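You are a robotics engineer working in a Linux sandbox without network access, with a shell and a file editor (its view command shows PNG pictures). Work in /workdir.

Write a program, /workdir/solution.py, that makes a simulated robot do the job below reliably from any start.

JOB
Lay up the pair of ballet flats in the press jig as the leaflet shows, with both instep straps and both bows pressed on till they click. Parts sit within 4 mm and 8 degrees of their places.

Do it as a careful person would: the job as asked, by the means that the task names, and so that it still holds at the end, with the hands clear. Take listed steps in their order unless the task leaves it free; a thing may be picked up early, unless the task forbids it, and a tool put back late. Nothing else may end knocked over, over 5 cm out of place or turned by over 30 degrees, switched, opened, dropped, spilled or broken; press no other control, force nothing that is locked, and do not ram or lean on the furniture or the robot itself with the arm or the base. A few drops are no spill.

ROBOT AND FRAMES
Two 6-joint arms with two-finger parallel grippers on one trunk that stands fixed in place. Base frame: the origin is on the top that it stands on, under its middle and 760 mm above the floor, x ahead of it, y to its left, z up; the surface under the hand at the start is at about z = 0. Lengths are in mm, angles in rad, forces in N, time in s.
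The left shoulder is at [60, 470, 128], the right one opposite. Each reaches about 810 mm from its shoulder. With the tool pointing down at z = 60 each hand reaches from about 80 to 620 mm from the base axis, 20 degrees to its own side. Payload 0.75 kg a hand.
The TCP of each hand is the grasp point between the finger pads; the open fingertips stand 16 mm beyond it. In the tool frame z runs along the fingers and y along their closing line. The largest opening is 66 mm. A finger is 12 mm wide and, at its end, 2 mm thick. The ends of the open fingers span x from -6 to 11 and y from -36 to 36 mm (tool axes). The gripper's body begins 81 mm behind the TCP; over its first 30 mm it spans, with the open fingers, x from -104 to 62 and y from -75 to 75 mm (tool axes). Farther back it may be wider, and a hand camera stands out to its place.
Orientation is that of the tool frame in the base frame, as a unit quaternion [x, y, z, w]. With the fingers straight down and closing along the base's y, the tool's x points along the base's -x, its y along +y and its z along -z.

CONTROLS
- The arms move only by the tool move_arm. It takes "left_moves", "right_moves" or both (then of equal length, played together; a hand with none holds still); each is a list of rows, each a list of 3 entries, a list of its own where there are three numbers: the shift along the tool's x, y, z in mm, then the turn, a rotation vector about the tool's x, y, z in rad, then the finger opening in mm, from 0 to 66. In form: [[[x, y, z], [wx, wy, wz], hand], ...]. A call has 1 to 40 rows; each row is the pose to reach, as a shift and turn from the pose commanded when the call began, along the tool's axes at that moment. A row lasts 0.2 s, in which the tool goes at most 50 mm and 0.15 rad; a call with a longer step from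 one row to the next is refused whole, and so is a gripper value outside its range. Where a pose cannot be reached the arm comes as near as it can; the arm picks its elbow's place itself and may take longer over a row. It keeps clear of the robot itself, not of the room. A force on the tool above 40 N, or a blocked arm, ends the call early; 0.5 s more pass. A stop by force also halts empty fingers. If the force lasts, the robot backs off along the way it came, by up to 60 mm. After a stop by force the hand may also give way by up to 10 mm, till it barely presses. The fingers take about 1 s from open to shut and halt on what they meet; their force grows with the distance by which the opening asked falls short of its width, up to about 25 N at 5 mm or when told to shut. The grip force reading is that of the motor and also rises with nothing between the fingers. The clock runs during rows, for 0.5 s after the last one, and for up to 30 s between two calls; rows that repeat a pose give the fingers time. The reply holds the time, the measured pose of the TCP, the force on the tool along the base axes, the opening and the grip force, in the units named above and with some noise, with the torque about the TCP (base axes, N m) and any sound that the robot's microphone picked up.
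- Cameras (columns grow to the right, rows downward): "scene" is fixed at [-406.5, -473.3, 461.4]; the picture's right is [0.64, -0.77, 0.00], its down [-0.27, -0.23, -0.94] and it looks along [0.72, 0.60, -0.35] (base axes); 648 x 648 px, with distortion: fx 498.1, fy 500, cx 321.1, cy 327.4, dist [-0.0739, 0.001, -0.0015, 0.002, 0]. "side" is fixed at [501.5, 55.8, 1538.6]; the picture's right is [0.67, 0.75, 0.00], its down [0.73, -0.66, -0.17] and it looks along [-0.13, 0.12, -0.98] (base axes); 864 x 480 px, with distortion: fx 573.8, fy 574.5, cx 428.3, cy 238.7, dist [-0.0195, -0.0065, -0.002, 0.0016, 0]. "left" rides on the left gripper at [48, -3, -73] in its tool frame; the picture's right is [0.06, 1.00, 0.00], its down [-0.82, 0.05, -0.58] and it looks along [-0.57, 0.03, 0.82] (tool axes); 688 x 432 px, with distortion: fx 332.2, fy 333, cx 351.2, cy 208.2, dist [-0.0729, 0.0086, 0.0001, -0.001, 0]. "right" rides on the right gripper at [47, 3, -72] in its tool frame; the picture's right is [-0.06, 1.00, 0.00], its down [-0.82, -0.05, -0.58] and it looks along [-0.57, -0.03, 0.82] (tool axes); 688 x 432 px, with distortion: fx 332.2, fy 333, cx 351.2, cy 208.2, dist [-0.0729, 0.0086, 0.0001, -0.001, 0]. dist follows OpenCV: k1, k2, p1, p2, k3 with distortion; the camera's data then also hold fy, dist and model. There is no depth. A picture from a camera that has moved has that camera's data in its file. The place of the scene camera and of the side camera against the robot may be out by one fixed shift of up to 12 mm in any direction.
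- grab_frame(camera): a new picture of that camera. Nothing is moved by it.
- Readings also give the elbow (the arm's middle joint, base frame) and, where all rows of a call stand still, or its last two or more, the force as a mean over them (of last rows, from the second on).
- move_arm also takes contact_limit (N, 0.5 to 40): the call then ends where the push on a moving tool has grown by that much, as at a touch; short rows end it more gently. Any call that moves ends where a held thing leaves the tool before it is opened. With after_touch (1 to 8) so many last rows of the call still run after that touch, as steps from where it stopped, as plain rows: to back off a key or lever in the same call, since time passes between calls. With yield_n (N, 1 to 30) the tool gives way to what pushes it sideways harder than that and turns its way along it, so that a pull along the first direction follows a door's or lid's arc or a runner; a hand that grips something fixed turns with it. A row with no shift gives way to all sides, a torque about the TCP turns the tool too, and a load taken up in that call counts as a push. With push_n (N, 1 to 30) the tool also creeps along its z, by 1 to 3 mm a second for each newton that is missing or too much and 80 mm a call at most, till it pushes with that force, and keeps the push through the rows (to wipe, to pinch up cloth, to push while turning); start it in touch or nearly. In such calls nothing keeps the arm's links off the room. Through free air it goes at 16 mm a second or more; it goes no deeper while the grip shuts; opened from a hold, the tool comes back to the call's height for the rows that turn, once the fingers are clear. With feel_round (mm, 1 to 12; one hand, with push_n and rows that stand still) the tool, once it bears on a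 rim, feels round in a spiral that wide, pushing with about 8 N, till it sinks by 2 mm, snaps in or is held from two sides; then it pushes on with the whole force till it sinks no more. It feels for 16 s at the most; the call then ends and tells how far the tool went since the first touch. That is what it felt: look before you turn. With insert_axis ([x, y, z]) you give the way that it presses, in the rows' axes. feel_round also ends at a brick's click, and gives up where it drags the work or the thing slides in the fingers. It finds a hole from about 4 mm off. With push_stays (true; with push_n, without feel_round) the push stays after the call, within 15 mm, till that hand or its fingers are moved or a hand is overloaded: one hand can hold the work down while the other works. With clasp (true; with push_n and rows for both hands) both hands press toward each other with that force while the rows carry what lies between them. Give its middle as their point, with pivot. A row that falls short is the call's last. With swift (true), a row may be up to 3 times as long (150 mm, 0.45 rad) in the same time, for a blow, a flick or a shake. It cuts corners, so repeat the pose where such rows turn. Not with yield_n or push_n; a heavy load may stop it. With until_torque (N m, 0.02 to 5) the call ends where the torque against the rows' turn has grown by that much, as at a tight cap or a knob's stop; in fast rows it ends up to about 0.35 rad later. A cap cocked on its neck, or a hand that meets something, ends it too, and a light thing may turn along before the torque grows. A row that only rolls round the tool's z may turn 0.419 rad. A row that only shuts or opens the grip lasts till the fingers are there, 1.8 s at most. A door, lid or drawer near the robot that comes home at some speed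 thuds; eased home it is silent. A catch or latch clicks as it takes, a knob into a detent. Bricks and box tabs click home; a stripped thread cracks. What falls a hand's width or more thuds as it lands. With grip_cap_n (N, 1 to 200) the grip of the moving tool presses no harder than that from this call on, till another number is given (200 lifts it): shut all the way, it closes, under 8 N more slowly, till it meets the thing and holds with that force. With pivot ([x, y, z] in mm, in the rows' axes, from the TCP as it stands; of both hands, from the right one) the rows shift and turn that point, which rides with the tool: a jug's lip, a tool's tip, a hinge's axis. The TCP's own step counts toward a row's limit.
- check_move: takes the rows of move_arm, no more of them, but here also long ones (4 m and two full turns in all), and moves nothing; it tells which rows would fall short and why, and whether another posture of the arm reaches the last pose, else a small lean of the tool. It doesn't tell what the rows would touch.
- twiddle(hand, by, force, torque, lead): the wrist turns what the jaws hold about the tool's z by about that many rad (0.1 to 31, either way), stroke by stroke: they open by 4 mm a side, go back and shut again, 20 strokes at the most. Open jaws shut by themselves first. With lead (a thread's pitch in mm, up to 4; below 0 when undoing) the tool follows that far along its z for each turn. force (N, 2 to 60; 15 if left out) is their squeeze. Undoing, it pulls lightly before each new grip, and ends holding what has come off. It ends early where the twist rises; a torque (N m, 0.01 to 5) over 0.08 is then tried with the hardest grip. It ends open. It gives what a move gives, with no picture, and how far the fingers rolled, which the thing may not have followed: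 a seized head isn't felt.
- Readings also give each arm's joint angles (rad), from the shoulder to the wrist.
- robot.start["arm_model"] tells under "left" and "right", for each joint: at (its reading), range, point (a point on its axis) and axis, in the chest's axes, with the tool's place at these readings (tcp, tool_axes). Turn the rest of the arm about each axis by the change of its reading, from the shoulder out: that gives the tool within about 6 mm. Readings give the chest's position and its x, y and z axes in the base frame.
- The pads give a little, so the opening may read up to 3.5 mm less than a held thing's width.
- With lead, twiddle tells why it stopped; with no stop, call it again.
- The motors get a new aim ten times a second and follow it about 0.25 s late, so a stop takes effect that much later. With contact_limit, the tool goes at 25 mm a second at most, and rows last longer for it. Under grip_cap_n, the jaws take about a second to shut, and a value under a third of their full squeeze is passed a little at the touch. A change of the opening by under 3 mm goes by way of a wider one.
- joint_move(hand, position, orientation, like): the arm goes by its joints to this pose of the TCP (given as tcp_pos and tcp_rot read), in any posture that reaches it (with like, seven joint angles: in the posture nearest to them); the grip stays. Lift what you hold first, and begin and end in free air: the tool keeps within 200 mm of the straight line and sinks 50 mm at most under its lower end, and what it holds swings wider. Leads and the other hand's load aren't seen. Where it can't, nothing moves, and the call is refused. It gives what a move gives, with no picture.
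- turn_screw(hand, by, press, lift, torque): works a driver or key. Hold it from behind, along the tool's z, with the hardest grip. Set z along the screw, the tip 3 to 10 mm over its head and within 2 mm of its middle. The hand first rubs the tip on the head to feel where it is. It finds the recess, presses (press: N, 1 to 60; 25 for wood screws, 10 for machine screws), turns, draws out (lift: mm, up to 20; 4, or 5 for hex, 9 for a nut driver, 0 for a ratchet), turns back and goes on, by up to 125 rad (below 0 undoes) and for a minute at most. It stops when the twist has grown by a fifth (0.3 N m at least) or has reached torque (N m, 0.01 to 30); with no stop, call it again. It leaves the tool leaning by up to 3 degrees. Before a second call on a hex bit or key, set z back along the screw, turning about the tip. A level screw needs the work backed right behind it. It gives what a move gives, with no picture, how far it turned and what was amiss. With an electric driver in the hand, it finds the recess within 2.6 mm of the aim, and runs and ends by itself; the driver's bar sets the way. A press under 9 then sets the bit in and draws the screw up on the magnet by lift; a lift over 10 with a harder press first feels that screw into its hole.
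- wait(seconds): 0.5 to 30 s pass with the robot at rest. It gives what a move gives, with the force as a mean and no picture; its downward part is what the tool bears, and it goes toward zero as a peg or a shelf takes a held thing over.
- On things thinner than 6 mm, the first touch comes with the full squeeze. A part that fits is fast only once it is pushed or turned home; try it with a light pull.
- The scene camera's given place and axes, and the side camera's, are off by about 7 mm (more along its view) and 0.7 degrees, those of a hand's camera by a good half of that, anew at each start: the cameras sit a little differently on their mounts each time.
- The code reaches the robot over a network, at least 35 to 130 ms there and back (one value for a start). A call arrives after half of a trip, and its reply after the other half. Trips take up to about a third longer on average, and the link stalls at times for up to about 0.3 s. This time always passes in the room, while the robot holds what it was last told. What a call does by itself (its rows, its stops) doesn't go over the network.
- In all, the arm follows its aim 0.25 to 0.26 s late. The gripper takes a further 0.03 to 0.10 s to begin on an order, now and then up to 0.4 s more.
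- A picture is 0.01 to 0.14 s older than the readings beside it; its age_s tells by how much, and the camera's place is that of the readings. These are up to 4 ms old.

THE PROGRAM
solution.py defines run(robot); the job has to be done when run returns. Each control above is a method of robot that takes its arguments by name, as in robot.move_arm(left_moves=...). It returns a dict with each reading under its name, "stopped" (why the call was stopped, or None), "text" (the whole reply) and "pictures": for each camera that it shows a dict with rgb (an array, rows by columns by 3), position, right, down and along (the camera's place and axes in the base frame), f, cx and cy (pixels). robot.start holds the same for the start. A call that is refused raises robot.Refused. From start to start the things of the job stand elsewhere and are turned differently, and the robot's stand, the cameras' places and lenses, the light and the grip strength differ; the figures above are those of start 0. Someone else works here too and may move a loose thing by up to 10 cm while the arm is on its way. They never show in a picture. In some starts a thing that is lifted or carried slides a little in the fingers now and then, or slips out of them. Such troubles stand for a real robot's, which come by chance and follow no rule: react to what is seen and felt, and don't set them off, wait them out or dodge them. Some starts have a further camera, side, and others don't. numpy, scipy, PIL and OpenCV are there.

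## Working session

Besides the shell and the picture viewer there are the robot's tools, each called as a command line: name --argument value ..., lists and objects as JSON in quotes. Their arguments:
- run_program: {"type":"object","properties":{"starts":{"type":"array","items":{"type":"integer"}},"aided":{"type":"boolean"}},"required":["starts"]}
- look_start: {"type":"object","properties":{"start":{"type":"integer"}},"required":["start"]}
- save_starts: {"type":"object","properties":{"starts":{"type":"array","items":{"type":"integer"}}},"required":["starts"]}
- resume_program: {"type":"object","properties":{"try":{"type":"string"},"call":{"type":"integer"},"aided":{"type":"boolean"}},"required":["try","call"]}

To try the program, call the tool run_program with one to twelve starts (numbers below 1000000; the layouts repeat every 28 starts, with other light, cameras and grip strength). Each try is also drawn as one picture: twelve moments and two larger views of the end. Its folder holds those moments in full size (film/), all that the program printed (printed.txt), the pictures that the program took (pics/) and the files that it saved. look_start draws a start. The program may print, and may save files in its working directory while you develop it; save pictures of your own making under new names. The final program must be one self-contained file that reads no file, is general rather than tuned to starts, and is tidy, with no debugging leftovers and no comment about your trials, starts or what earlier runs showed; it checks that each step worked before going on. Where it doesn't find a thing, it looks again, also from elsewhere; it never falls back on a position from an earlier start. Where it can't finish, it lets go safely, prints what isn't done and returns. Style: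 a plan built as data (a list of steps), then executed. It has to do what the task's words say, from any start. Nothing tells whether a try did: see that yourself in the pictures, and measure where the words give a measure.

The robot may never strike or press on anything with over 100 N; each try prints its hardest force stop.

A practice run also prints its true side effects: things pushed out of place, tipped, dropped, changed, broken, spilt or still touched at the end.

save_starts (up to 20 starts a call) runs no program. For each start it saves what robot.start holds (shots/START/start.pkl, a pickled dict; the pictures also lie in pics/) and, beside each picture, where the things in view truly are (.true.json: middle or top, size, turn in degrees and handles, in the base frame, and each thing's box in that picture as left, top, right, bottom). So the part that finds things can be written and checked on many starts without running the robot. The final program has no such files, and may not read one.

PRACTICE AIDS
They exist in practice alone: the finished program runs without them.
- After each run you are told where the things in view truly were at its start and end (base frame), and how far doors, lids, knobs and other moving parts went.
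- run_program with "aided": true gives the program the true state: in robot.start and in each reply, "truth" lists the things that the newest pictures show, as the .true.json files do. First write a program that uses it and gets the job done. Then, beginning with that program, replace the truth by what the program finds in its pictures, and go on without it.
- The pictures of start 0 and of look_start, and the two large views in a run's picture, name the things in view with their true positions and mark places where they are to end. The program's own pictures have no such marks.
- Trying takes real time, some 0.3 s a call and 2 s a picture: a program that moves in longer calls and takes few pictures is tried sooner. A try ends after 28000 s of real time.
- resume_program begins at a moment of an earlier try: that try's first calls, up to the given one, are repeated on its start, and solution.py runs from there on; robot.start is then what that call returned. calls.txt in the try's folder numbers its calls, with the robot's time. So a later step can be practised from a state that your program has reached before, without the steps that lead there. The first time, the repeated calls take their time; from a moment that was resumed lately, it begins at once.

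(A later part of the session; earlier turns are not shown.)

```bash
cd /workdir && wc -l src/* && cat src/h_finding.py
```

```text
    84 src/a_geom.py
    29 src/b_colours.py
    96 src/c_mesh.py
   152 src/c_parts.py
    63 src/d_kinematics.py
   276 src/e_picture.py
   192 src/f_world.py
   131 src/g_sight.py
   286 src/h_finding.py
    96 src/i_room.py
   220 src/j_arm.py
   177 src/k_grips.py
   454 src/l_worker.py
    34 src/z_plan.py
  2290 total


# ---------------------------------------------------------------- finding things in a picture

# For each kind: the material that betrays it, the height at which it is kept, the share of its edges that shows in a
# true fit, the turns (degrees) that its colour alone cannot tell apart, and the kinds that show the same colour.
Looks = collections.namedtuple("Looks", "material height quality turns alike")
LOOKS = {
    "insole": Looks("insole", PEDESTAL_TOP, 0.78, (0, 180), ()),
    "upper": Looks("pink", 0, 0.58, (0, 180), ()),
    "sole": Looks("sole", 0, 0.70, (0, 180), ("tray",)),
    "jig": Looks("rubber", 0, 0.62, (0, 180), ()),
    "leaflet": Looks("pink", 0, 0.65, (0,), ("upper",)),
    "tray": Looks("wood", 0, 0.65, (0,), ("sole",)),
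    "heel": Looks("heel", 0, 0.78, (0, 60, 120, 180, 240, 300), ("upper",)),
    "cushion": Looks("cushion", PEDESTAL_TOP, 0.78, (0, 90), ()),
    "gel": Looks("gel", PEDESTAL_TOP, 0.70, (0, 45, 90, 135), ()),
    "shank": Looks("steel", PEDESTAL_TOP, 0.78, (0,), ("jig",)),
    "strap": Looks("pink", 0, 0.72, (0,), ("upper",)),
    "bow": Looks("gold", 0, 0.60, (0, 30, 60, 90, 120, 150), ("upper", "strap")),
}
LARGE_KINDS = ("insole", "upper", "sole", "jig", "leaflet", "tray")


def on_work_area(points):
    x, y = points[..., 0], np.abs(points[..., 1])
    from_shoulder = np.hypot(x - shoulder("left")[0], y - shoulder("left")[1])
    return (x > -90) & (from_shoulder < 710) & (from_shoulder > 95) & (np.hypot(x, y) > 55)


@functools.lru_cache(None)
def probes_of(kind, topple=()):
    """Points that show the kind's material, and points round them that do not, each with the side it is seen from."""
    if kind == "leaflet":
        inside = on_leaflet([(u + du, v + dv) for u, v in LEAFLET_SHOES for du, dv in ((0, 0), (2, 3), (-2, -3))])
        outside = on_leaflet([(u, v) for u in (-160, -50, -10, 30, 60, 141, 170) for v in (25, 50, 75, 100)])
        return [(points, np.tile([-1.0, 0, 0.6], (len(points), 1))) for points in (inside, outside)]
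    meshes = [mesh for mesh in meshes_of(kind, 1, topple) if mesh.material == LOOKS[kind].material]
    corners = np.vstack([mesh.points[mesh.faces] for mesh in meshes])
    normals = np.cross(corners[:, 1] - corners[:, 0], corners[:, 2] - corners[:, 0])
    area = np.linalg.norm(normals, axis=1) * (unit(normals)[:, 2] > -0.3)
    dice = np.random.default_rng(0)
    face = np.searchsorted(np.cumsum(area), (np.arange(60) + 0.5) / 60 * area.sum())
    inside = (dice.dirichlet(np.ones(3), 60)[..., None] * corners[face]).sum(1), unit(normals[face])
    plan = np.zeros((300, 300), np.uint8)
    for triangle in corners:
        cv2.fillConvexPoly(plan, np.int32(triangle[:, :2].round() + 150), 1)
    margin = int(np.clip(np.sqrt(plan.sum()) / 10, 3, 7))
    plan = cv2.dilate(plan, cv2.getStructuringElement(cv2.MORPH_ELLIPSE, (2 * margin + 1,) * 2))
    border = np.vstack(cv2.findContours(plan, cv2.RETR_EXTERNAL, cv2.CHAIN_APPROX_NONE)[0])[:, 0] - 150.0
    border = border[np.linspace(0, len(border), 36, endpoint=False).astype(int)]
    points = corners.reshape(-1, 3)
    distance = np.linalg.norm(border[:, None] - points[:, :2], axis=2)
    nearby = distance < distance.min(1, keepdims=True) + 5
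    outward = ring(unit(grown(border, -1) - border), 0)
    outside = np.vstack([ring(border, np.where(nearby, points[:, 2], np.inf).min(1)),
                         ring(border, np.where(nearby, points[:, 2], 0).max(1))])
    return inside, (outside, np.vstack([outward, -outward]) + [0, 0, 0.2])


def colour_scores(picture, layer, camera, probes, places, height):
    """For places (x, y, turn): how much more a thing's material shows on it than round it."""
    c, s, zero = np.cos(places[:, 2]), np.sin(places[:, 2]), np.zeros(len(places))
    turns = np.stack([c, -s, zero, s, c, zero, zero, zero, zero + 1], 1).reshape(-1, 3, 3)
    offsets = ring(places[:, :2], height) - camera[:3, 3]
    to_camera = np.float32(turns.transpose(0, 2, 1) @ camera[:3, :3])
    eyes = np.float32(-(offsets[:, None] @ turns))
    means, shares = [], []
    for points, normals in probes:
        rays = np.float32(points) - eyes
        facing = (rays * np.float32(normals)).sum(2) < 0
        value, shown = np.moveaxis(picture.sample(layer, rays @ to_camera), 2, 0) * facing
        means.append(value.sum(1) / (shown.sum(1) + 1))
        shares.append(shown.sum(1) / (facing.sum(1) + 1e-6))
    return (means[0] - means[1]) * np.minimum(np.minimum(*shares) / 0.75, 1) ** 0.7


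def colour_layer(sight, kind, astray):
    """For each pixel how much it looks like this kind and like nothing known, and whether it tells anything."""
    looks, picture = LOOKS[kind], sight.picture
    known = np.zeros(picture.clear.shape, bool)
    for thing in sorted(sight.things, key=lambda thing: thing.pose[2, 3]):
        if thing.kind in (kind, "leaflet") + looks.alike:
            known[sight.cover(thing, looks.material if astray else None)] = True
        elif astray and thing.kind in HANDED:
            known[sight.cover(thing)] = False
    return np.float32(np.dstack([picture.layer(looks.material) * ~known, picture.clear & ~(known & astray)]))


def colour_places(sight, kind, within, astray=False, topple=()):
    """Poses at which the colours of the picture would fit a thing of this kind, each with its score."""
    picture, camera, dice = sight.picture, sight.camera, sight.dice
    layer, probes, found = colour_layer(sight, kind, astray), probes_of(kind, topple), []
    count, labels, boxes, _ = cv2.connectedComponentsWithStats(np.uint8(layer[..., 0] > 0.5))
    anchors = probes[0][0]
    breadth = np.ptp(anchors[:, :2], axis=0)
    for label in 1 + np.argsort(-boxes[1:, cv2.CC_STAT_AREA])[:12]:
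        if boxes[label, cv2.CC_STAT_AREA] < 8:
            break
        pixels = np.argwhere(labels == label)[:, ::-1]
        some = pixels[dice.integers(len(pixels), size=600)]
        resting_share = 20 if topple and kind in HANDED else 75
        height = np.percentile(sight.heights(some[:60]), resting_share) + 2 if astray else LOOKS[kind].height
        rays = picture.rays(some) @ camera[:3, :3].T
        anchor, turn = anchors[dice.integers(len(anchors), size=600)], dice.uniform(-np.pi, np.pi, 600)
        depth = (height + anchor[:, 2] - camera[2, 3]) / np.minimum(rays[:, 2], -1e-3)
        if kind != "leaflet" and len(pixels) * (np.median(depth) / picture.focal) ** 2 < 0.06 * breadth.prod():
            continue
        spot = (camera[:3, 3] + rays * depth[:, None]) @ [1, 1j, 0] - anchor @ [1, 1j, 0] * np.exp(1j * turn)
        places = np.c_[spot.real, spot.imag, turn]
        places = places[within(places)]
        if len(places) < 20:
            continue
        jitter = np.array([0.12 * breadth.min() + 1] * 2 + [0.15])
        for _ in range(4):
            scores = colour_scores(picture, layer, camera, probes, places, height)
            best = np.argsort(-scores)[:16]
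            top, score = places[best], scores[best[0]]
            if score < 0.15:
                break
            places, jitter = np.vstack([top, np.repeat(top, 14, 0) + dice.normal(size=(224, 3)) * jitter]), 0.55 * jitter
        if score > (0.25 if astray else 0.35):
            found.append((score, flat(top[0, 0], top[0, 1], height, top[0, 2])))
    return found


def take_in_all(sights, thing, doubt):
    """Adds a thing and fits it in each of the sights; returns the mean quality of these fits."""
    sights[0].world.add(sights[0].hand, sights[0].q, thing, doubt)
    qualities, weights = [], []
    for sight in sights:
        fit = sight.fit(thing)
        if fit.quality > 0.4 and fit.surprise < 30:
            sight.take_in(thing, fit)
        elif not qualities:
            return 0.0
        qualities.append(fit.quality * (fit.surprise < 30))
        weights.append(fit.count)
    return np.average(qualities, weights=weights) if sum(weights) > (60 if thing.kind in LARGE_KINDS else 14) else 0.0


def tried_out(sights, thing, doubt):
    """A thing as it would be fitted in these sights, with the quality of that, while the world stays as it is."""
    with sights[0].world.supposing():
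        thing.quality = take_in_all(sights, thing, doubt)
    return thing


def best_sights(sights, first, thing):
    others = (sight for sight in sights if sight is not first and sight.share_shown(thing) > 0.45)
    return [first] + sorted(others, key=lambda sight: -sight.size_shown(thing))[:2]


def best_variant(sights, kind, T, doubt, sides=(1, -1), topple=()):
    """Of the ways in which a thing of this kind could lie at T, the one that fits best."""
    variants = [Thing(kind, side, T @ flat(0, 0, 0, np.radians(turn)), topple)
                for side in (sides if kind in HANDED else (1,)) for turn in LOOKS[kind].turns]
    return max((tried_out(sights, thing, doubt) for thing in variants), key=lambda thing: thing.quality)


def level_doubt(kind):
    return spread(8, 0.4, 0.004, 0.08) if kind in LARGE_KINDS else spread(4, 0.4, 0.004, 0.22)


def discover(sights, kind, within=on_work_area):
    """Adds the things of this kind that the sights show and the world does not know yet; returns them."""
    places = sorted((entry + (sight,) for sight in sights for entry in colour_places(sight, kind, within)),
                    key=lambda entry: -entry[0])
    tried, new, apart = [], [], 45 if kind in LARGE_KINDS else 22
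    for _, T, sight in places[:14]:
        known = [thing.pose for thing in sight.things if thing.kind == kind and not thing.holder]
        if any(gap(T, other) < apart for other in known) or sum(gap(T, other) < 15 for other in tried) > 1:
            continue
        tried.append(T)
        chosen = best_sights(sights, sight, Thing(kind, 1, T))
        thing = best_variant(chosen, kind, T, level_doubt(kind))
        if thing.quality > LOOKS[kind].quality:
            thing.pose = flat(*thing.pose[:2, 3], T[2, 3], heading(thing.pose))
            thing.quality = take_in_all(chosen, thing, level_doubt(kind))
            new.append(thing)
            if kind in ("jig", "leaflet"):
                break
    return new


def strays(sights, kind, side, within):
    """Ways in which a part may lie that has fallen or been moved, toppled or on other things; the likeliest first."""
    found, doubt = [], np.maximum(level_doubt(kind), spread(0, 7, 0.14 if kind in LARGE_KINDS else 0.2, 0))
    for topple in ((), *SOUGHT.get(kind, ())):
        for sight in sights:
            for _, T in sorted(colour_places(sight, kind, within, True, topple), key=lambda entry: -entry[0])[:3]:
                stray = best_variant(best_sights(sights, sight, Thing(kind, 1, T)), kind, T, doubt, (side,), topple)
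                if all(np.linalg.norm(stray.middle - other.middle) > 9 for other in sight.world.all_of(kind)):
                    found.append(stray)
    return sorted(found, key=lambda thing: -thing.quality + 0.04 * (kind in HANDED and thing.topple == UPSIDE_DOWN))


def adopt(sights, stray):
    """Adds a stray part to the world; as lying level on what is under it, if that fits about as well."""
    world, sights = sights[0].world, sorted(sights, key=lambda sight: -sight.size_shown(stray))
    part = stray.on_nearest_face()
    height = np.percentile(ground(world.things, carry(part.pose, part.points)), 97)
    level = Thing(part.kind, part.side, flat(*part.pose[:2, 3], height, heading(part.pose)), part.topple)
    doubt = np.maximum(level_doubt(part.kind), spread(0, 1.5, 0.06, 0))
    if tried_out(sights, level, level_doubt(part.kind)).quality > stray.quality - 0.04:
        part.pose, doubt = flat(*level.pose[:2, 3], height, heading(level.pose)), level_doubt(part.kind)
    part.quality, part.handled, part.strayed = take_in_all(sights, part, doubt), True, True


def find_tray(sights, insole):
    """The tray lies under the insole, with the small parts on the shoe's outer side."""
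    x, y = INSOLE_ON_TRAY
    tray = Thing("tray", 1, insole.pose @ flat(-x, -y * insole.side, -PEDESTAL_TOP, np.pi * (insole.side < 0)))
    chosen = sorted(sights, key=lambda sight: -sight.size_shown(tray))[:3]
    if take_in_all(chosen, tray, spread(3, 0.4, 0.004, 0.02)) < LOOKS["tray"].quality:
        sights[0].world.forget(tray)


def over(things, margin=0.0):
    """A test of whether points lie, in plan, within the bounds of any of these things."""
    def test(points):
        hits = np.zeros(len(points), bool)
        for thing in things:
            local = carry(inv(thing.pose), ring(points[:, :2], 0))[:, :2]
            hits |= ((local > thing.points[:, :2].min(0) - margin) & (local < thing.points[:, :2].max(0) + margin)).all(1)
        return hits
    return test


def survey_alone(sights):
    """Works out one arm's errors from the large parts, then finds these anew with the errors known."""
    world, hand = sights[0].world, sights[0].hand

    def near(points):
        return on_work_area(points) & (np.linalg.norm(points[:, :2] - shoulder(hand)[:2], axis=1) < 760)

    for sight in sights:
        sight.follow_all()
        for kind in ("insole", "upper", "sole"):
            for thing in discover([sight], kind, near):
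                thing.finder = hand
    world.start_anew(hand)
    for kind in ("insole", "upper", "sole", "jig"):
        for thing in discover(sights, kind, near):
            thing.finder = hand


def join_surveys(world):
    """Makes one thing of each that both arms have found, which ties the arms' frames together."""
    left, right = ([thing for thing in world.things if thing.finder == hand] for hand in HANDS)
    pairs = [(a, b) for a in left for b in right if (a.kind, a.side) == (b.kind, b.side) and gap(a.pose, b.pose) < 100]
    for pair in sorted(pairs, key=lambda pair: LOOKS[pair[0].kind].quality - min(thing.quality for thing in pair)):
        worse, better = sorted(pair, key=lambda thing: thing.quality)
        if worse in world.things and better in world.things:
            world.tie(worse, better, np.eye(4), spread(1, 1, 0.01, 0.01))
            world.forget(worse)
    for thing in sorted(world.things, key=lambda thing: thing.quality):
        thing.finder = None
        if any(other is not thing and other.kind == thing.kind and gap(other.pose, thing.pose) < 35 for other in world.things):
            world.forget(thing)


def agreement(sights):
    """From 0 to 1: how well the large parts, as they are known, fit in all of these sights."""
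    fits = [sight.fit(thing) for sight in sights for thing in sight.things if thing.kind in HANDED and sight.share_shown(thing) > 0.4]
    return sum(fit.quality * fit.count for fit in fits) / (sum(fit.count for fit in fits) + 50)


def take_stock(sights):
    world = sights[0].world
    for hand in HANDS:
        survey_alone([sight for sight in sights if sight.hand == hand])
    join_surveys(world)
    discover(sights, "insole")
    for insole in world.all_of("insole"):
        find_tray(sights, insole)
    trays = world.all_of("tray")
    for sole in world.all_of("sole"):
        if over(trays)(sole.pose[None, :3, 3]):
            world.forget(sole)
    for kind in ("upper", "sole", "leaflet"):
        discover(sights, kind)
    for sight in sights:
        sight.follow_all()
    for kind in ("heel", "strap", "bow", "cushion", "gel", "shank"):
        discover(sights, kind, over(trays) if LOOKS[kind].height else on_work_area)
```

```bash
cd /workdir && cat src/l_worker.py
```

```text
# ---------------------------------------------------------------- the work

HOVER = 15.0
PRESS_TRIES = [(0, 0), (0, 0), (1.2, 0), (-1.2, 0), (0, 1.1), (0, -1.1), (2.3, 0), (-2.3, 0), (1.3, 1.3), (-1.3, -1.3),
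               (1.3, -1.3), (-1.3, 1.3)]
BENCH = Thing("bench", 1, pose())

# The action names a method of the worker; that makes one try and returns the steps that are to take this one's place.
Step = collections.namedtuple("Step", "action kind side", defaults=("", 0))


class Aim(collections.namedtuple("Aim", "base place stop")):
    """A place in the frame of another thing, and the height there below which no fingertip can go."""

    @property
    def target(self):
        return self.base.pose @ self.place

    def tool(self, load):
        T = self.target @ inv(load.pose)
        tips = carry(inv(self.base.pose) @ T, FINGERTIP + [[-5, 0, 0], [5, 0, 0]])
        return raised(T, max(self.stop + 0.4 - tips[:, 2].min(), 0))

    def turned_to(self, thing):
        """The same aim turned half round, if the thing is the same either way and lies nearer to that."""
        turned = thing.kind in SAME_TURNED_ROUND and (inv(self.target) @ thing.pose)[0, 0] < 0
        return self._replace(place=self.place @ flat(0, 0, 0, np.pi * turned))

    def miss(self, arm):
        return misfit(arm.load, arm.tool @ arm.load.pose, self.target)[0]


class Worker:
    def __init__(self, robot):
        self.robot, self.world, self.dice = robot, World(), np.random.default_rng(1)
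        self.arms = {hand: Arm(robot, self.world, hand) for hand in HANDS}
        self.casts, self.laid, self.phantoms = {}, {}, collections.defaultdict(list)
        self.bow_upside_down, self.work_disturbed = False, False

    def known(self, kind):
        return [thing for thing in self.world.all_of(kind) if thing not in self.laid.values()]

    def use(self, arm):
        """Gets the other arm out of the way."""
        for other in self.arms.values():
            if other is not arm:
                other.park()
        return arm

    # ------------------------------------------------------------ looking

    def look(self, arm, but=()):
        """Takes a picture, and with the known things in it makes sure of where the hand is."""
        picture = Picture(arm.picture(), self.casts[arm.hand])
        sight = Sight(self.world, arm.hand, arm.q, picture, arm.width, self.dice)
        sight.follow_all(but)
        return sight

    def look_round(self, arm, turn):
        """Takes pictures all round an arm's base and of the middle of the bench, and finds the camera's mount."""
        side, shots = SIDE[arm.hand], []
        views = [down(*shoulder(arm.hand)[:2] + 190 * np.array([np.cos(b), np.sin(b)]), 325, b, -0.21)
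                 for b in np.radians([-35, -70, -105, 0, 35, 70, 105]) * side + turn]
        views[3:3] = [down(230, 130 * side, 200, -0.44 * side), down(310, 190 * side, 170, -1.4 * side)]
        for T in views:
            arm.go_near(T)
            shots.append((arm.picture(), arm.q, arm.width))
        arm.set_opening(30)
        shots.append((arm.picture(), arm.q, arm.width))
        arm.set_opening(WIDE_OPEN)
        self.casts[arm.hand] = cast = np.median([unit(Picture.bench_colour(data["rgb"])) for data, _, _ in shots], 0)
        fingers = [(Picture(data, cast), Marks.of_fingers(opening)) for data, _, opening in (shots[5], shots[-1])]
        self.world.mounts[arm.hand] = fit_mount(fingers, arm.given_mount)
        return [Sight(self.world, arm.hand, q, Picture(data, cast), opening, self.dice) for data, q, opening in shots[:-1]]

    def view_of(self, arm, point, height):
        out = point[:2] - shoulder(arm.hand)[:2]
        distance = np.linalg.norm(out)
        r = np.clip(distance - 0.3 * height + 25, 170, 640 - 0.65 * height)
        tilt = np.clip(np.arctan2(distance - r + 48, height + 73) - 0.32, -0.3, 0.3)
        return down(*shoulder(arm.hand)[:2] + out * r / distance, height, np.arctan2(out[1], out[0]), tilt)

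    def nearest_arm(self, point):
        return self.arms["left" if point[1] > 0 else "right"]

    def search_views(self, side, around):
        """Ever more views of the bench: first round a place where a thing was, then of all that the arms can reach."""
        if around is not None:
            arm = self.nearest_arm(around)
            yield arm, self.view_of(arm, around, 240)
            for angle in np.arange(4) * np.pi / 2:
                yield arm, self.view_of(arm, around + 85 * np.array([np.cos(angle), np.sin(angle), 0]), 170)
        for hand in HANDS[::side]:
            for radius, bearings in ((500, range(-100, 61, 20)), (270, range(105, -106, -35))):
                for b in np.radians(bearings) * SIDE[hand]:
                    point = shoulder(hand) + radius * np.array([np.cos(b), np.sin(b), 0]) + self.dice.uniform(-30, 30, 3)
                    yield self.arms[hand], self.view_of(self.arms[hand], point, 180)

    def look_closely(self, arm, thing, yaw, but=()):
        """Looks at a thing from above, towards this yaw, and drawn back so that all of it shows."""
        size = thing.size.max()
        middle = carry(thing.pose, (0, 0, thing.size[2] / 3))
        self.use(arm).go_near(down(*middle + [0, 0, 61 + 0.3 * size], yaw) @ pose((10 + 0.25 * size, 0, 0)))
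        return self.look(arm, but)

    def looks_round(self, arm, thing, but=()):
        """Close sights of a thing from ever more sides."""
        out = thing.pose[:2, 3] - shoulder(arm.hand)[:2]
        bearing = np.arctan2(out[1], out[0])
        first = np.sign(wrap(heading(arm.tool) + np.pi - bearing)) or 1
        for turn in (0.7, -0.7, 1.7, -1.7, 0):
            with contextlib.suppress(Mishap):
                yield self.look_closely(arm, thing, bearing + first * turn, but)

    def confirm(self, guess):
        """Looks closely at what may be a stray part, and adds it to the world if it is one."""
        def near(points):
            return np.linalg.norm(points[:, :2] - guess.pose[:2, 3], axis=1) < 15 + 0.2 * guess.size.max()

        sights = list(itertools.islice(self.looks_round(self.nearest_arm(guess.pose[:3, 3]), guess), 3))
        found = strays(sights, guess.kind, guess.side, near) if sights else []
        if not found or found[0].quality < 0.8 * LOOKS[guess.kind].quality:
            return False
        adopt(sights, found[0])
        return True

    def loose(self, kind, side):
        return [thing for thing in self.known(kind) if thing.side == side or kind not in HANDED]

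    def is_missing(self, kind, side):
        if kind in SEATS and kind not in HANDED:
            return len(self.world.all_of(kind)) < 2
        return not self.loose(kind, side)

    def search(self, kind, side):
        dismissed = list(self.phantoms[kind])
        for arm, T in self.search_views(side, self.world.lost.get(kind)):
            with contextlib.suppress(Mishap):
                self.use(arm).go_near(T)
                sight = self.look(arm)
                if kind not in SEATS:
                    discover([sight], kind)
                for guess in strays([sight], kind, side, on_work_area)[:2] if kind in SEATS else ():
                    if guess.quality > 0.65 * LOOKS[kind].quality and all(gap(guess.pose, T) > 15 for T in dismissed):
                        if self.confirm(guess):
                            break
                        dismissed.append(guess.pose)
            if not self.is_missing(kind, side):
                self.world.lost.pop(kind, None)
                return

    def find(self, kind, side):
        """A thing of this kind that is not laid yet: the one already at work on, else the one farthest to this side."""
        for thing in self.loose(kind, side):
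            if len(thing.failed_grips) > 2:
                self.phantoms[kind].append(thing.pose)
                self.world.lose(thing, thing.pose[:3, 3])
        if self.is_missing(kind, side):
            self.search(kind, side)
        if not self.loose(kind, side):
            self.phantoms[kind].clear()
            for thing in self.known(kind):
                self.world.forget(thing)
            raise NotFound(f"no {kind} is to be seen")
        return max(self.loose(kind, side), key=lambda thing: (thing.handled, thing.pose[1, 3] * side))

    def sits(self, thing, aim, slack, arm=None):
        """Whether a part is seen to sit in its place; what seems amiss is looked at from further sides."""
        aim, seen = aim.turned_to(thing), 0
        for sight in self.looks_round(arm or self.nearest_arm(aim.target[:3, 3]), thing, [thing]):
            seen += sight.follow(thing, SLID)
            across, high = misfit(thing, thing.pose, aim.target)
            if seen >= 2 and across < 2.2 + slack and high < 2.0 + slack:
                return True
        if not seen:
            self.world.lose(thing, thing.pose[:3, 3])
        return False

    # ------------------------------------------------------------ picking up and putting down

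    def pick(self, thing, hold):
        arm, grip, size = self.use(hold.arm), hold.grip, thing.size[0]
        over = max(thing.size[2] - grip.z, 0) + HOVER - 3
        arm.go_near(drawn_back(thing.pose @ hold.tool, 45 + 0.3 * size) @ pose((10 + 0.25 * size, 0, 0)))
        seen = self.look(arm, [thing]).follow(thing, SLID, SHIFTED)
        if seen:
            arm.approach(drawn_back(thing.pose @ hold.tool, over), from_afar=True)
            seen = self.look(arm, [thing]).follow(thing, SLID)
        if not seen:
            self.world.lose(thing, thing.pose[:3, 3])
            raise Mishap(f"the {thing.kind} is not where it was")
        arm.set_opening(grip.width + grip.gape)
        for turn in range(5):
            if misfit(thing, drawn_back(arm.tool, -over) @ inv(hold.tool), thing.pose)[0] < 1.2 + 0.15 * turn:
                break
            arm.approach(drawn_back(thing.pose @ hold.tool, over))
        thing.handled, thing.relayed = True, False
        self.grasp(thing, hold)
        self.world.take(arm.hand, arm.q, thing)
        arm.load, arm.hold, arm.held_width = thing, hold, arm.width
        self.centre_between_fingers(thing, hold)
        arm.rise(40)
        if thing.kind in LARGE_KINDS:
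            self.look_with_load(arm)

    def grasp(self, thing, hold):
        """Comes down round a thing and shuts the fingers; a thin one is taken with the tips on what lies under it."""
        arm, grip, T = hold.arm, hold.grip, thing.pose @ hold.tool
        self.come_down(arm, drawn_back(T, 0.8 if grip.top - grip.z > 2.45 else -2.2))
        if arm.tool[2, 3] - T[2, 3] > 5:
            trouble = "the fingers do not get down round"
        else:
            arm.set_opening(0)
            trouble = None if -4.5 < arm.width - grip.width < 2.5 else f"the fingers shut to {arm.width:.0f} mm on"
        if trouble or self.world.clicked:
            self.world.loosen(thing, SLID)
            thing.failed_grips.append((grip.x, grip.turn))
            arm.set_opening(max(grip.width + grip.gape, arm.width + 6))
            raise Mishap(f"{trouble or 'there is no need to lift'} the {thing.kind}")

    @staticmethod
    def come_down(arm, T):
        """Lowers the fingers till their height is right, or till they touch."""
        extra, free = 0.0, arm.push
        for _ in range(4):
            arm.lower(drawn_back(T, extra))
            miss = arm.tool[2, 3] - T[2, 3]
            if miss < 0.7 or arm.push > free + 5:
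                break
            extra -= miss

    def centre_between_fingers(self, thing, hold):
        across = int(hold.grip.turn > 1)
        squeezed, held = spread(0.4, 0.3, 0.015, 0.05), spread(50, 50, 1, 0.015)
        squeezed[1 - across], held[1 - across], held[3 + across] = 2.0, 0.4, 0.02
        self.world.loosen(thing, squeezed)
        self.world.pin(thing, inv(hold.tool), held)

    def look_with_load(self, arm):
        if not arm.holds_load:
            raise Mishap(f"the {arm.load.kind} slipped out of the fingers")
        sight = self.look(arm)
        if not sight.follow(arm.load, SLID, SWUNG):
            raise Mishap(f"the {arm.load.kind} does not show in the fingers")
        return sight

    def bring_near(self, arm, aim):
        arm.go_near(raised(aim.tool(arm.load), 70) @ pose((25, 0, 0)))
        fit = self.look_with_load(arm).fits.get(aim.base)
        if fit and fit.count > 50 and fit.quality < 0.3:
            self.work_disturbed = True
            raise Mishap(f"the {aim.base.kind} is not where it was")

    def line_up(self, arm, aim, from_afar):
        """Brings the load exactly above its aim."""
        arm.approach(raised(aim.tool(arm.load), HOVER), from_afar)
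        self.look_with_load(arm)
        for turn in range(7):
            if aim.miss(arm) < 0.45 + 0.07 * turn:
                break
            arm.approach(raised(aim.tool(arm.load), HOVER))

    def put(self, arm, aim):
        """Brings the load down onto its aim, and sees that it has got there."""
        self.bring_near(arm, aim)
        for attempt in range(5):
            self.line_up(arm, aim, attempt == 0)
            arm.lower(aim.tool(arm.load))
            self.look_with_load(arm)
            if aim.miss(arm) < 1.2 + 0.3 * attempt:
                return
            arm.rise(HOVER + 10)
        raise Mishap(f"the {arm.load.kind} does not come to its place")

    def press_on(self, arm, aim):
        """Presses the load onto its aim till it clicks; where it does not, tries again a little to the side."""
        self.bring_near(arm, aim)
        may_be_upside_down = arm.load.kind == "bow" and arm.load.strayed
        for attempt, (x, y) in enumerate(PRESS_TRIES[:4] if may_be_upside_down else PRESS_TRIES):
            beside = aim._replace(place=aim.place @ flat(x, y))
            self.line_up(arm, beside, attempt == 0)
            T = beside.tool(arm.load)
            for depth in range(0, 17, 2):
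                arm.lower(raised(T, -depth))
                if self.world.clicked or arm.push > 17:
                    break
            if not self.world.clicked:
                self.work_disturbed = True
                arm.wait(1.0)
                arm.lower(raised(T, 2))
                arm.wait(0.5)
            if self.world.clicked:
                return
            arm.rise(HOVER + 10)
        self.bow_upside_down = may_be_upside_down and not self.world.clicked
        raise Mishap(f"the {arm.load.kind} does not click")

    def release(self, arm, target):
        """Lets go of the load, which should come to rest at the target's height, and backs off upwards."""
        thing, arm.load = arm.load, None
        self.world.leave(arm.hand, arm.q, thing)
        thing.pose = raised(thing.pose, target[2, 3] - thing.pose[2, 3])
        self.world.loosen(thing, spread(0.8, 0.6, 0.02, 0.02))
        arm.set_opening(arm.width + 11)
        self.back_off(arm)

    @staticmethod
    def back_off(arm):
        arm.rise(35)
        if arm.width < WIDE_OPEN - 3:
            arm.set_opening(WIDE_OPEN)

    def relay(self, thing, target):
        """Sets a thing down, as upright as can be, on a free spot from which an arm can bring it to its target."""
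        arms, tool = list(self.arms.values()), tool_on_part(thing, GRIPS[thing.kind][0], 0, 0)
        layers = sorted(arms, key=lambda arm: pose_cost(arm, thing, target @ tool, 0, False))
        layers = layers[:1] + [arm for arm in layers[1:] if pose_cost(arm, thing, target @ tool, 0, False) < 5]
        hold, spot = best_relay(holds_of(arms, thing, grips_of(thing), FETCHING_TILTS), thing, layers)
        self.pick(thing, hold)
        self.put(hold.arm, Aim(BENCH, spot, 0))
        self.release(hold.arm, spot)
        if thing.topple and thing.kind in HANDED:
            self.world.lose(thing, spot[:3, 3])
        elif thing.topple:
            self.world.forget(thing)
            thing = come_to_rest(thing)
            self.world.add(hold.arm.hand, hold.arm.q, thing, spread(3, 0.4, 0.01, 0.05))
        thing.handled = thing.relayed = True

    def transfer(self, thing, hold, aim, slack):
        arm, snaps = hold.arm, thing.kind in SNAPPING
        self.pick(thing, hold)
        (self.press_on if snaps else self.put)(arm, aim)
        self.release(arm, aim.target)
        if not snaps and not self.sits(thing, aim, slack, arm):
            raise Mishap(f"the {thing.kind} does not sit in its place")

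    def set_aside(self, arm):
        """Sets the load down on a free spot; since it may have swung in the fingers, it goes there high up."""
        thing, high = arm.load, 50 + 0.5 * arm.load.size.max()
        spots = sorted(free_spots([arm], thing)[:400], key=lambda entry: entry[0] + gap(entry[1], arm.tool) / 100)[:30]
        spot = min(spots, key=lambda entry: entry[0] + pose_cost(arm, thing, entry[1] @ arm.hold.tool, arm.width))[1]
        thing.pose = inv(arm.hold.tool)
        T = Aim(BENCH, spot, 0).tool(thing)
        arm.rise(40)
        arm.go_near(raised(arm.tool, high - 30))
        arm.go_near(raised(T, high + 20))
        for height in np.arange(1, high, 5)[::-1]:
            arm.lower(raised(T, height))
            if arm.push > 11:
                break
        self.release(arm, spot)
        self.world.lose(thing, spot[:3, 3])

    def recover(self):
        """After a mishap: sets aside what is still held, notes what has fallen, and gets the hands clear."""
        for arm in self.arms.values():
            for last in (False, False, True):
                with contextlib.suppress(Mishap):
                    if arm.load:
                        arm.wait(1.0)
                        if arm.holds_load and not last:
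                            self.set_aside(arm)
                            break
                        self.world.lose(arm.load, arm.tool[:3, 3])
                        arm.load = None
                    if not arm.parked:
                        self.back_off(arm)
                    break
        self.work_disturbed |= self.world.clicked

    # ------------------------------------------------------------ the steps

    def aim_of(self, step):
        seat = SEATS[step.kind]
        base = self.laid.get((seat.base, step.side)) or self.find(seat.base, step.side)
        return Aim(base, place_of(step.kind, step.side), seat.stop)

    def cover(self, step, covered):
        for kind in COVERS.get(step.kind, ()):
            self.laid[kind, step.side].covered = covered

    def bring_along(self, thing):
        """What has clicked onto an upper is wherever that is."""
        for kind in SNAPPING if thing.kind == "upper" else ():
            if (kind, thing.side) in self.laid:
                place = lie_of(thing.kind, thing.side, thing.topple) @ place_of(kind, thing.side)
                self.world.seat(self.laid[kind, thing.side], thing, place, SEATED)

    def note_laid(self, step, thing):
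        self.cover(step, True)
        self.laid[step.kind, step.side], self.world.clicked = thing, False
        self.bring_along(thing)
        return []

    def checks_due(self):
        """Steps that check all laid parts that show, for when something may have shifted the work."""
        self.work_disturbed = False
        return [Step("check", *key) for key, thing in self.laid.items() if not thing.covered]

    def survey(self, step, slack):
        self.world.wipe()
        for arm in self.arms.values():
            arm.rise(max(290 - arm.tool[2, 3], 10))
            arm.park()
        sights = [sight for arm in self.arms.values() for sight in self.look_round(self.use(arm), 0.2 * np.sin(10 * slack))]
        take_stock(sights)
        for hand in HANDS:
            if agreement([sight for sight in sights if sight.hand == hand]) < 0.7 - slack / 2:
                raise Mishap(f"the pictures of the {hand} camera do not agree")
        return []

    def locate(self, step, slack):
        self.find(step.kind, 1)
        return []

    def lay(self, step, slack):
        """Makes one move with a part: into its place if it can go there at once, else to where it can."""
        aim, thing = self.aim_of(step), self.find(step.kind, step.side)
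        off = misfit(thing, thing.pose, aim.turned_to(thing).target)[0]
        if self.world.clicked if step.kind in SNAPPING else off < 4 and self.sits(thing, aim, slack):
            return self.note_laid(step, thing)
        thing = self.find(step.kind, step.side)
        self.bring_along(thing)
        on_work = over(self.world.all_of("jig"), 15)(thing.middle[None])[0]
        if self.work_disturbed and not on_work:
            return self.checks_due() + [step]
        if self.bow_upside_down and step.kind == "bow":
            thing.topple, self.bow_upside_down = thing.topple or UPSIDE_DOWN, False
        self.work_disturbed |= on_work and off > 12
        direct = not thing.topple and not (self.work_disturbed and step.kind in COVERS)
        holds = holds_of(list(self.arms.values()), thing, GRIPS[step.kind][:1], TILTS) if direct else []
        choice = best_transfer(holds, thing, aim.target)
        if not choice or choice[0].cost > (20 if thing.relayed else 10):
            self.relay(thing, aim.target)
            return [step]
        self.transfer(thing, choice[0], aim._replace(place=aim.place @ choice[1]), slack)
        return self.note_laid(step, thing)

    def check(self, step, slack):
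        """Has a laid part laid anew if it is clearly out of its place; what has clicked is fast unless it has popped."""
        fast = step.kind in SNAPPING and not self.world.popped
        if fast or self.sits(self.laid[step.kind, step.side], self.aim_of(step), slack + 1.4):
            return []
        del self.laid[step.kind, step.side]
        self.cover(step, False)
        return [step._replace(action="lay")]

    def withdraw(self, step, slack):
        for arm in self.arms.values():
            arm.park()
        return []
```

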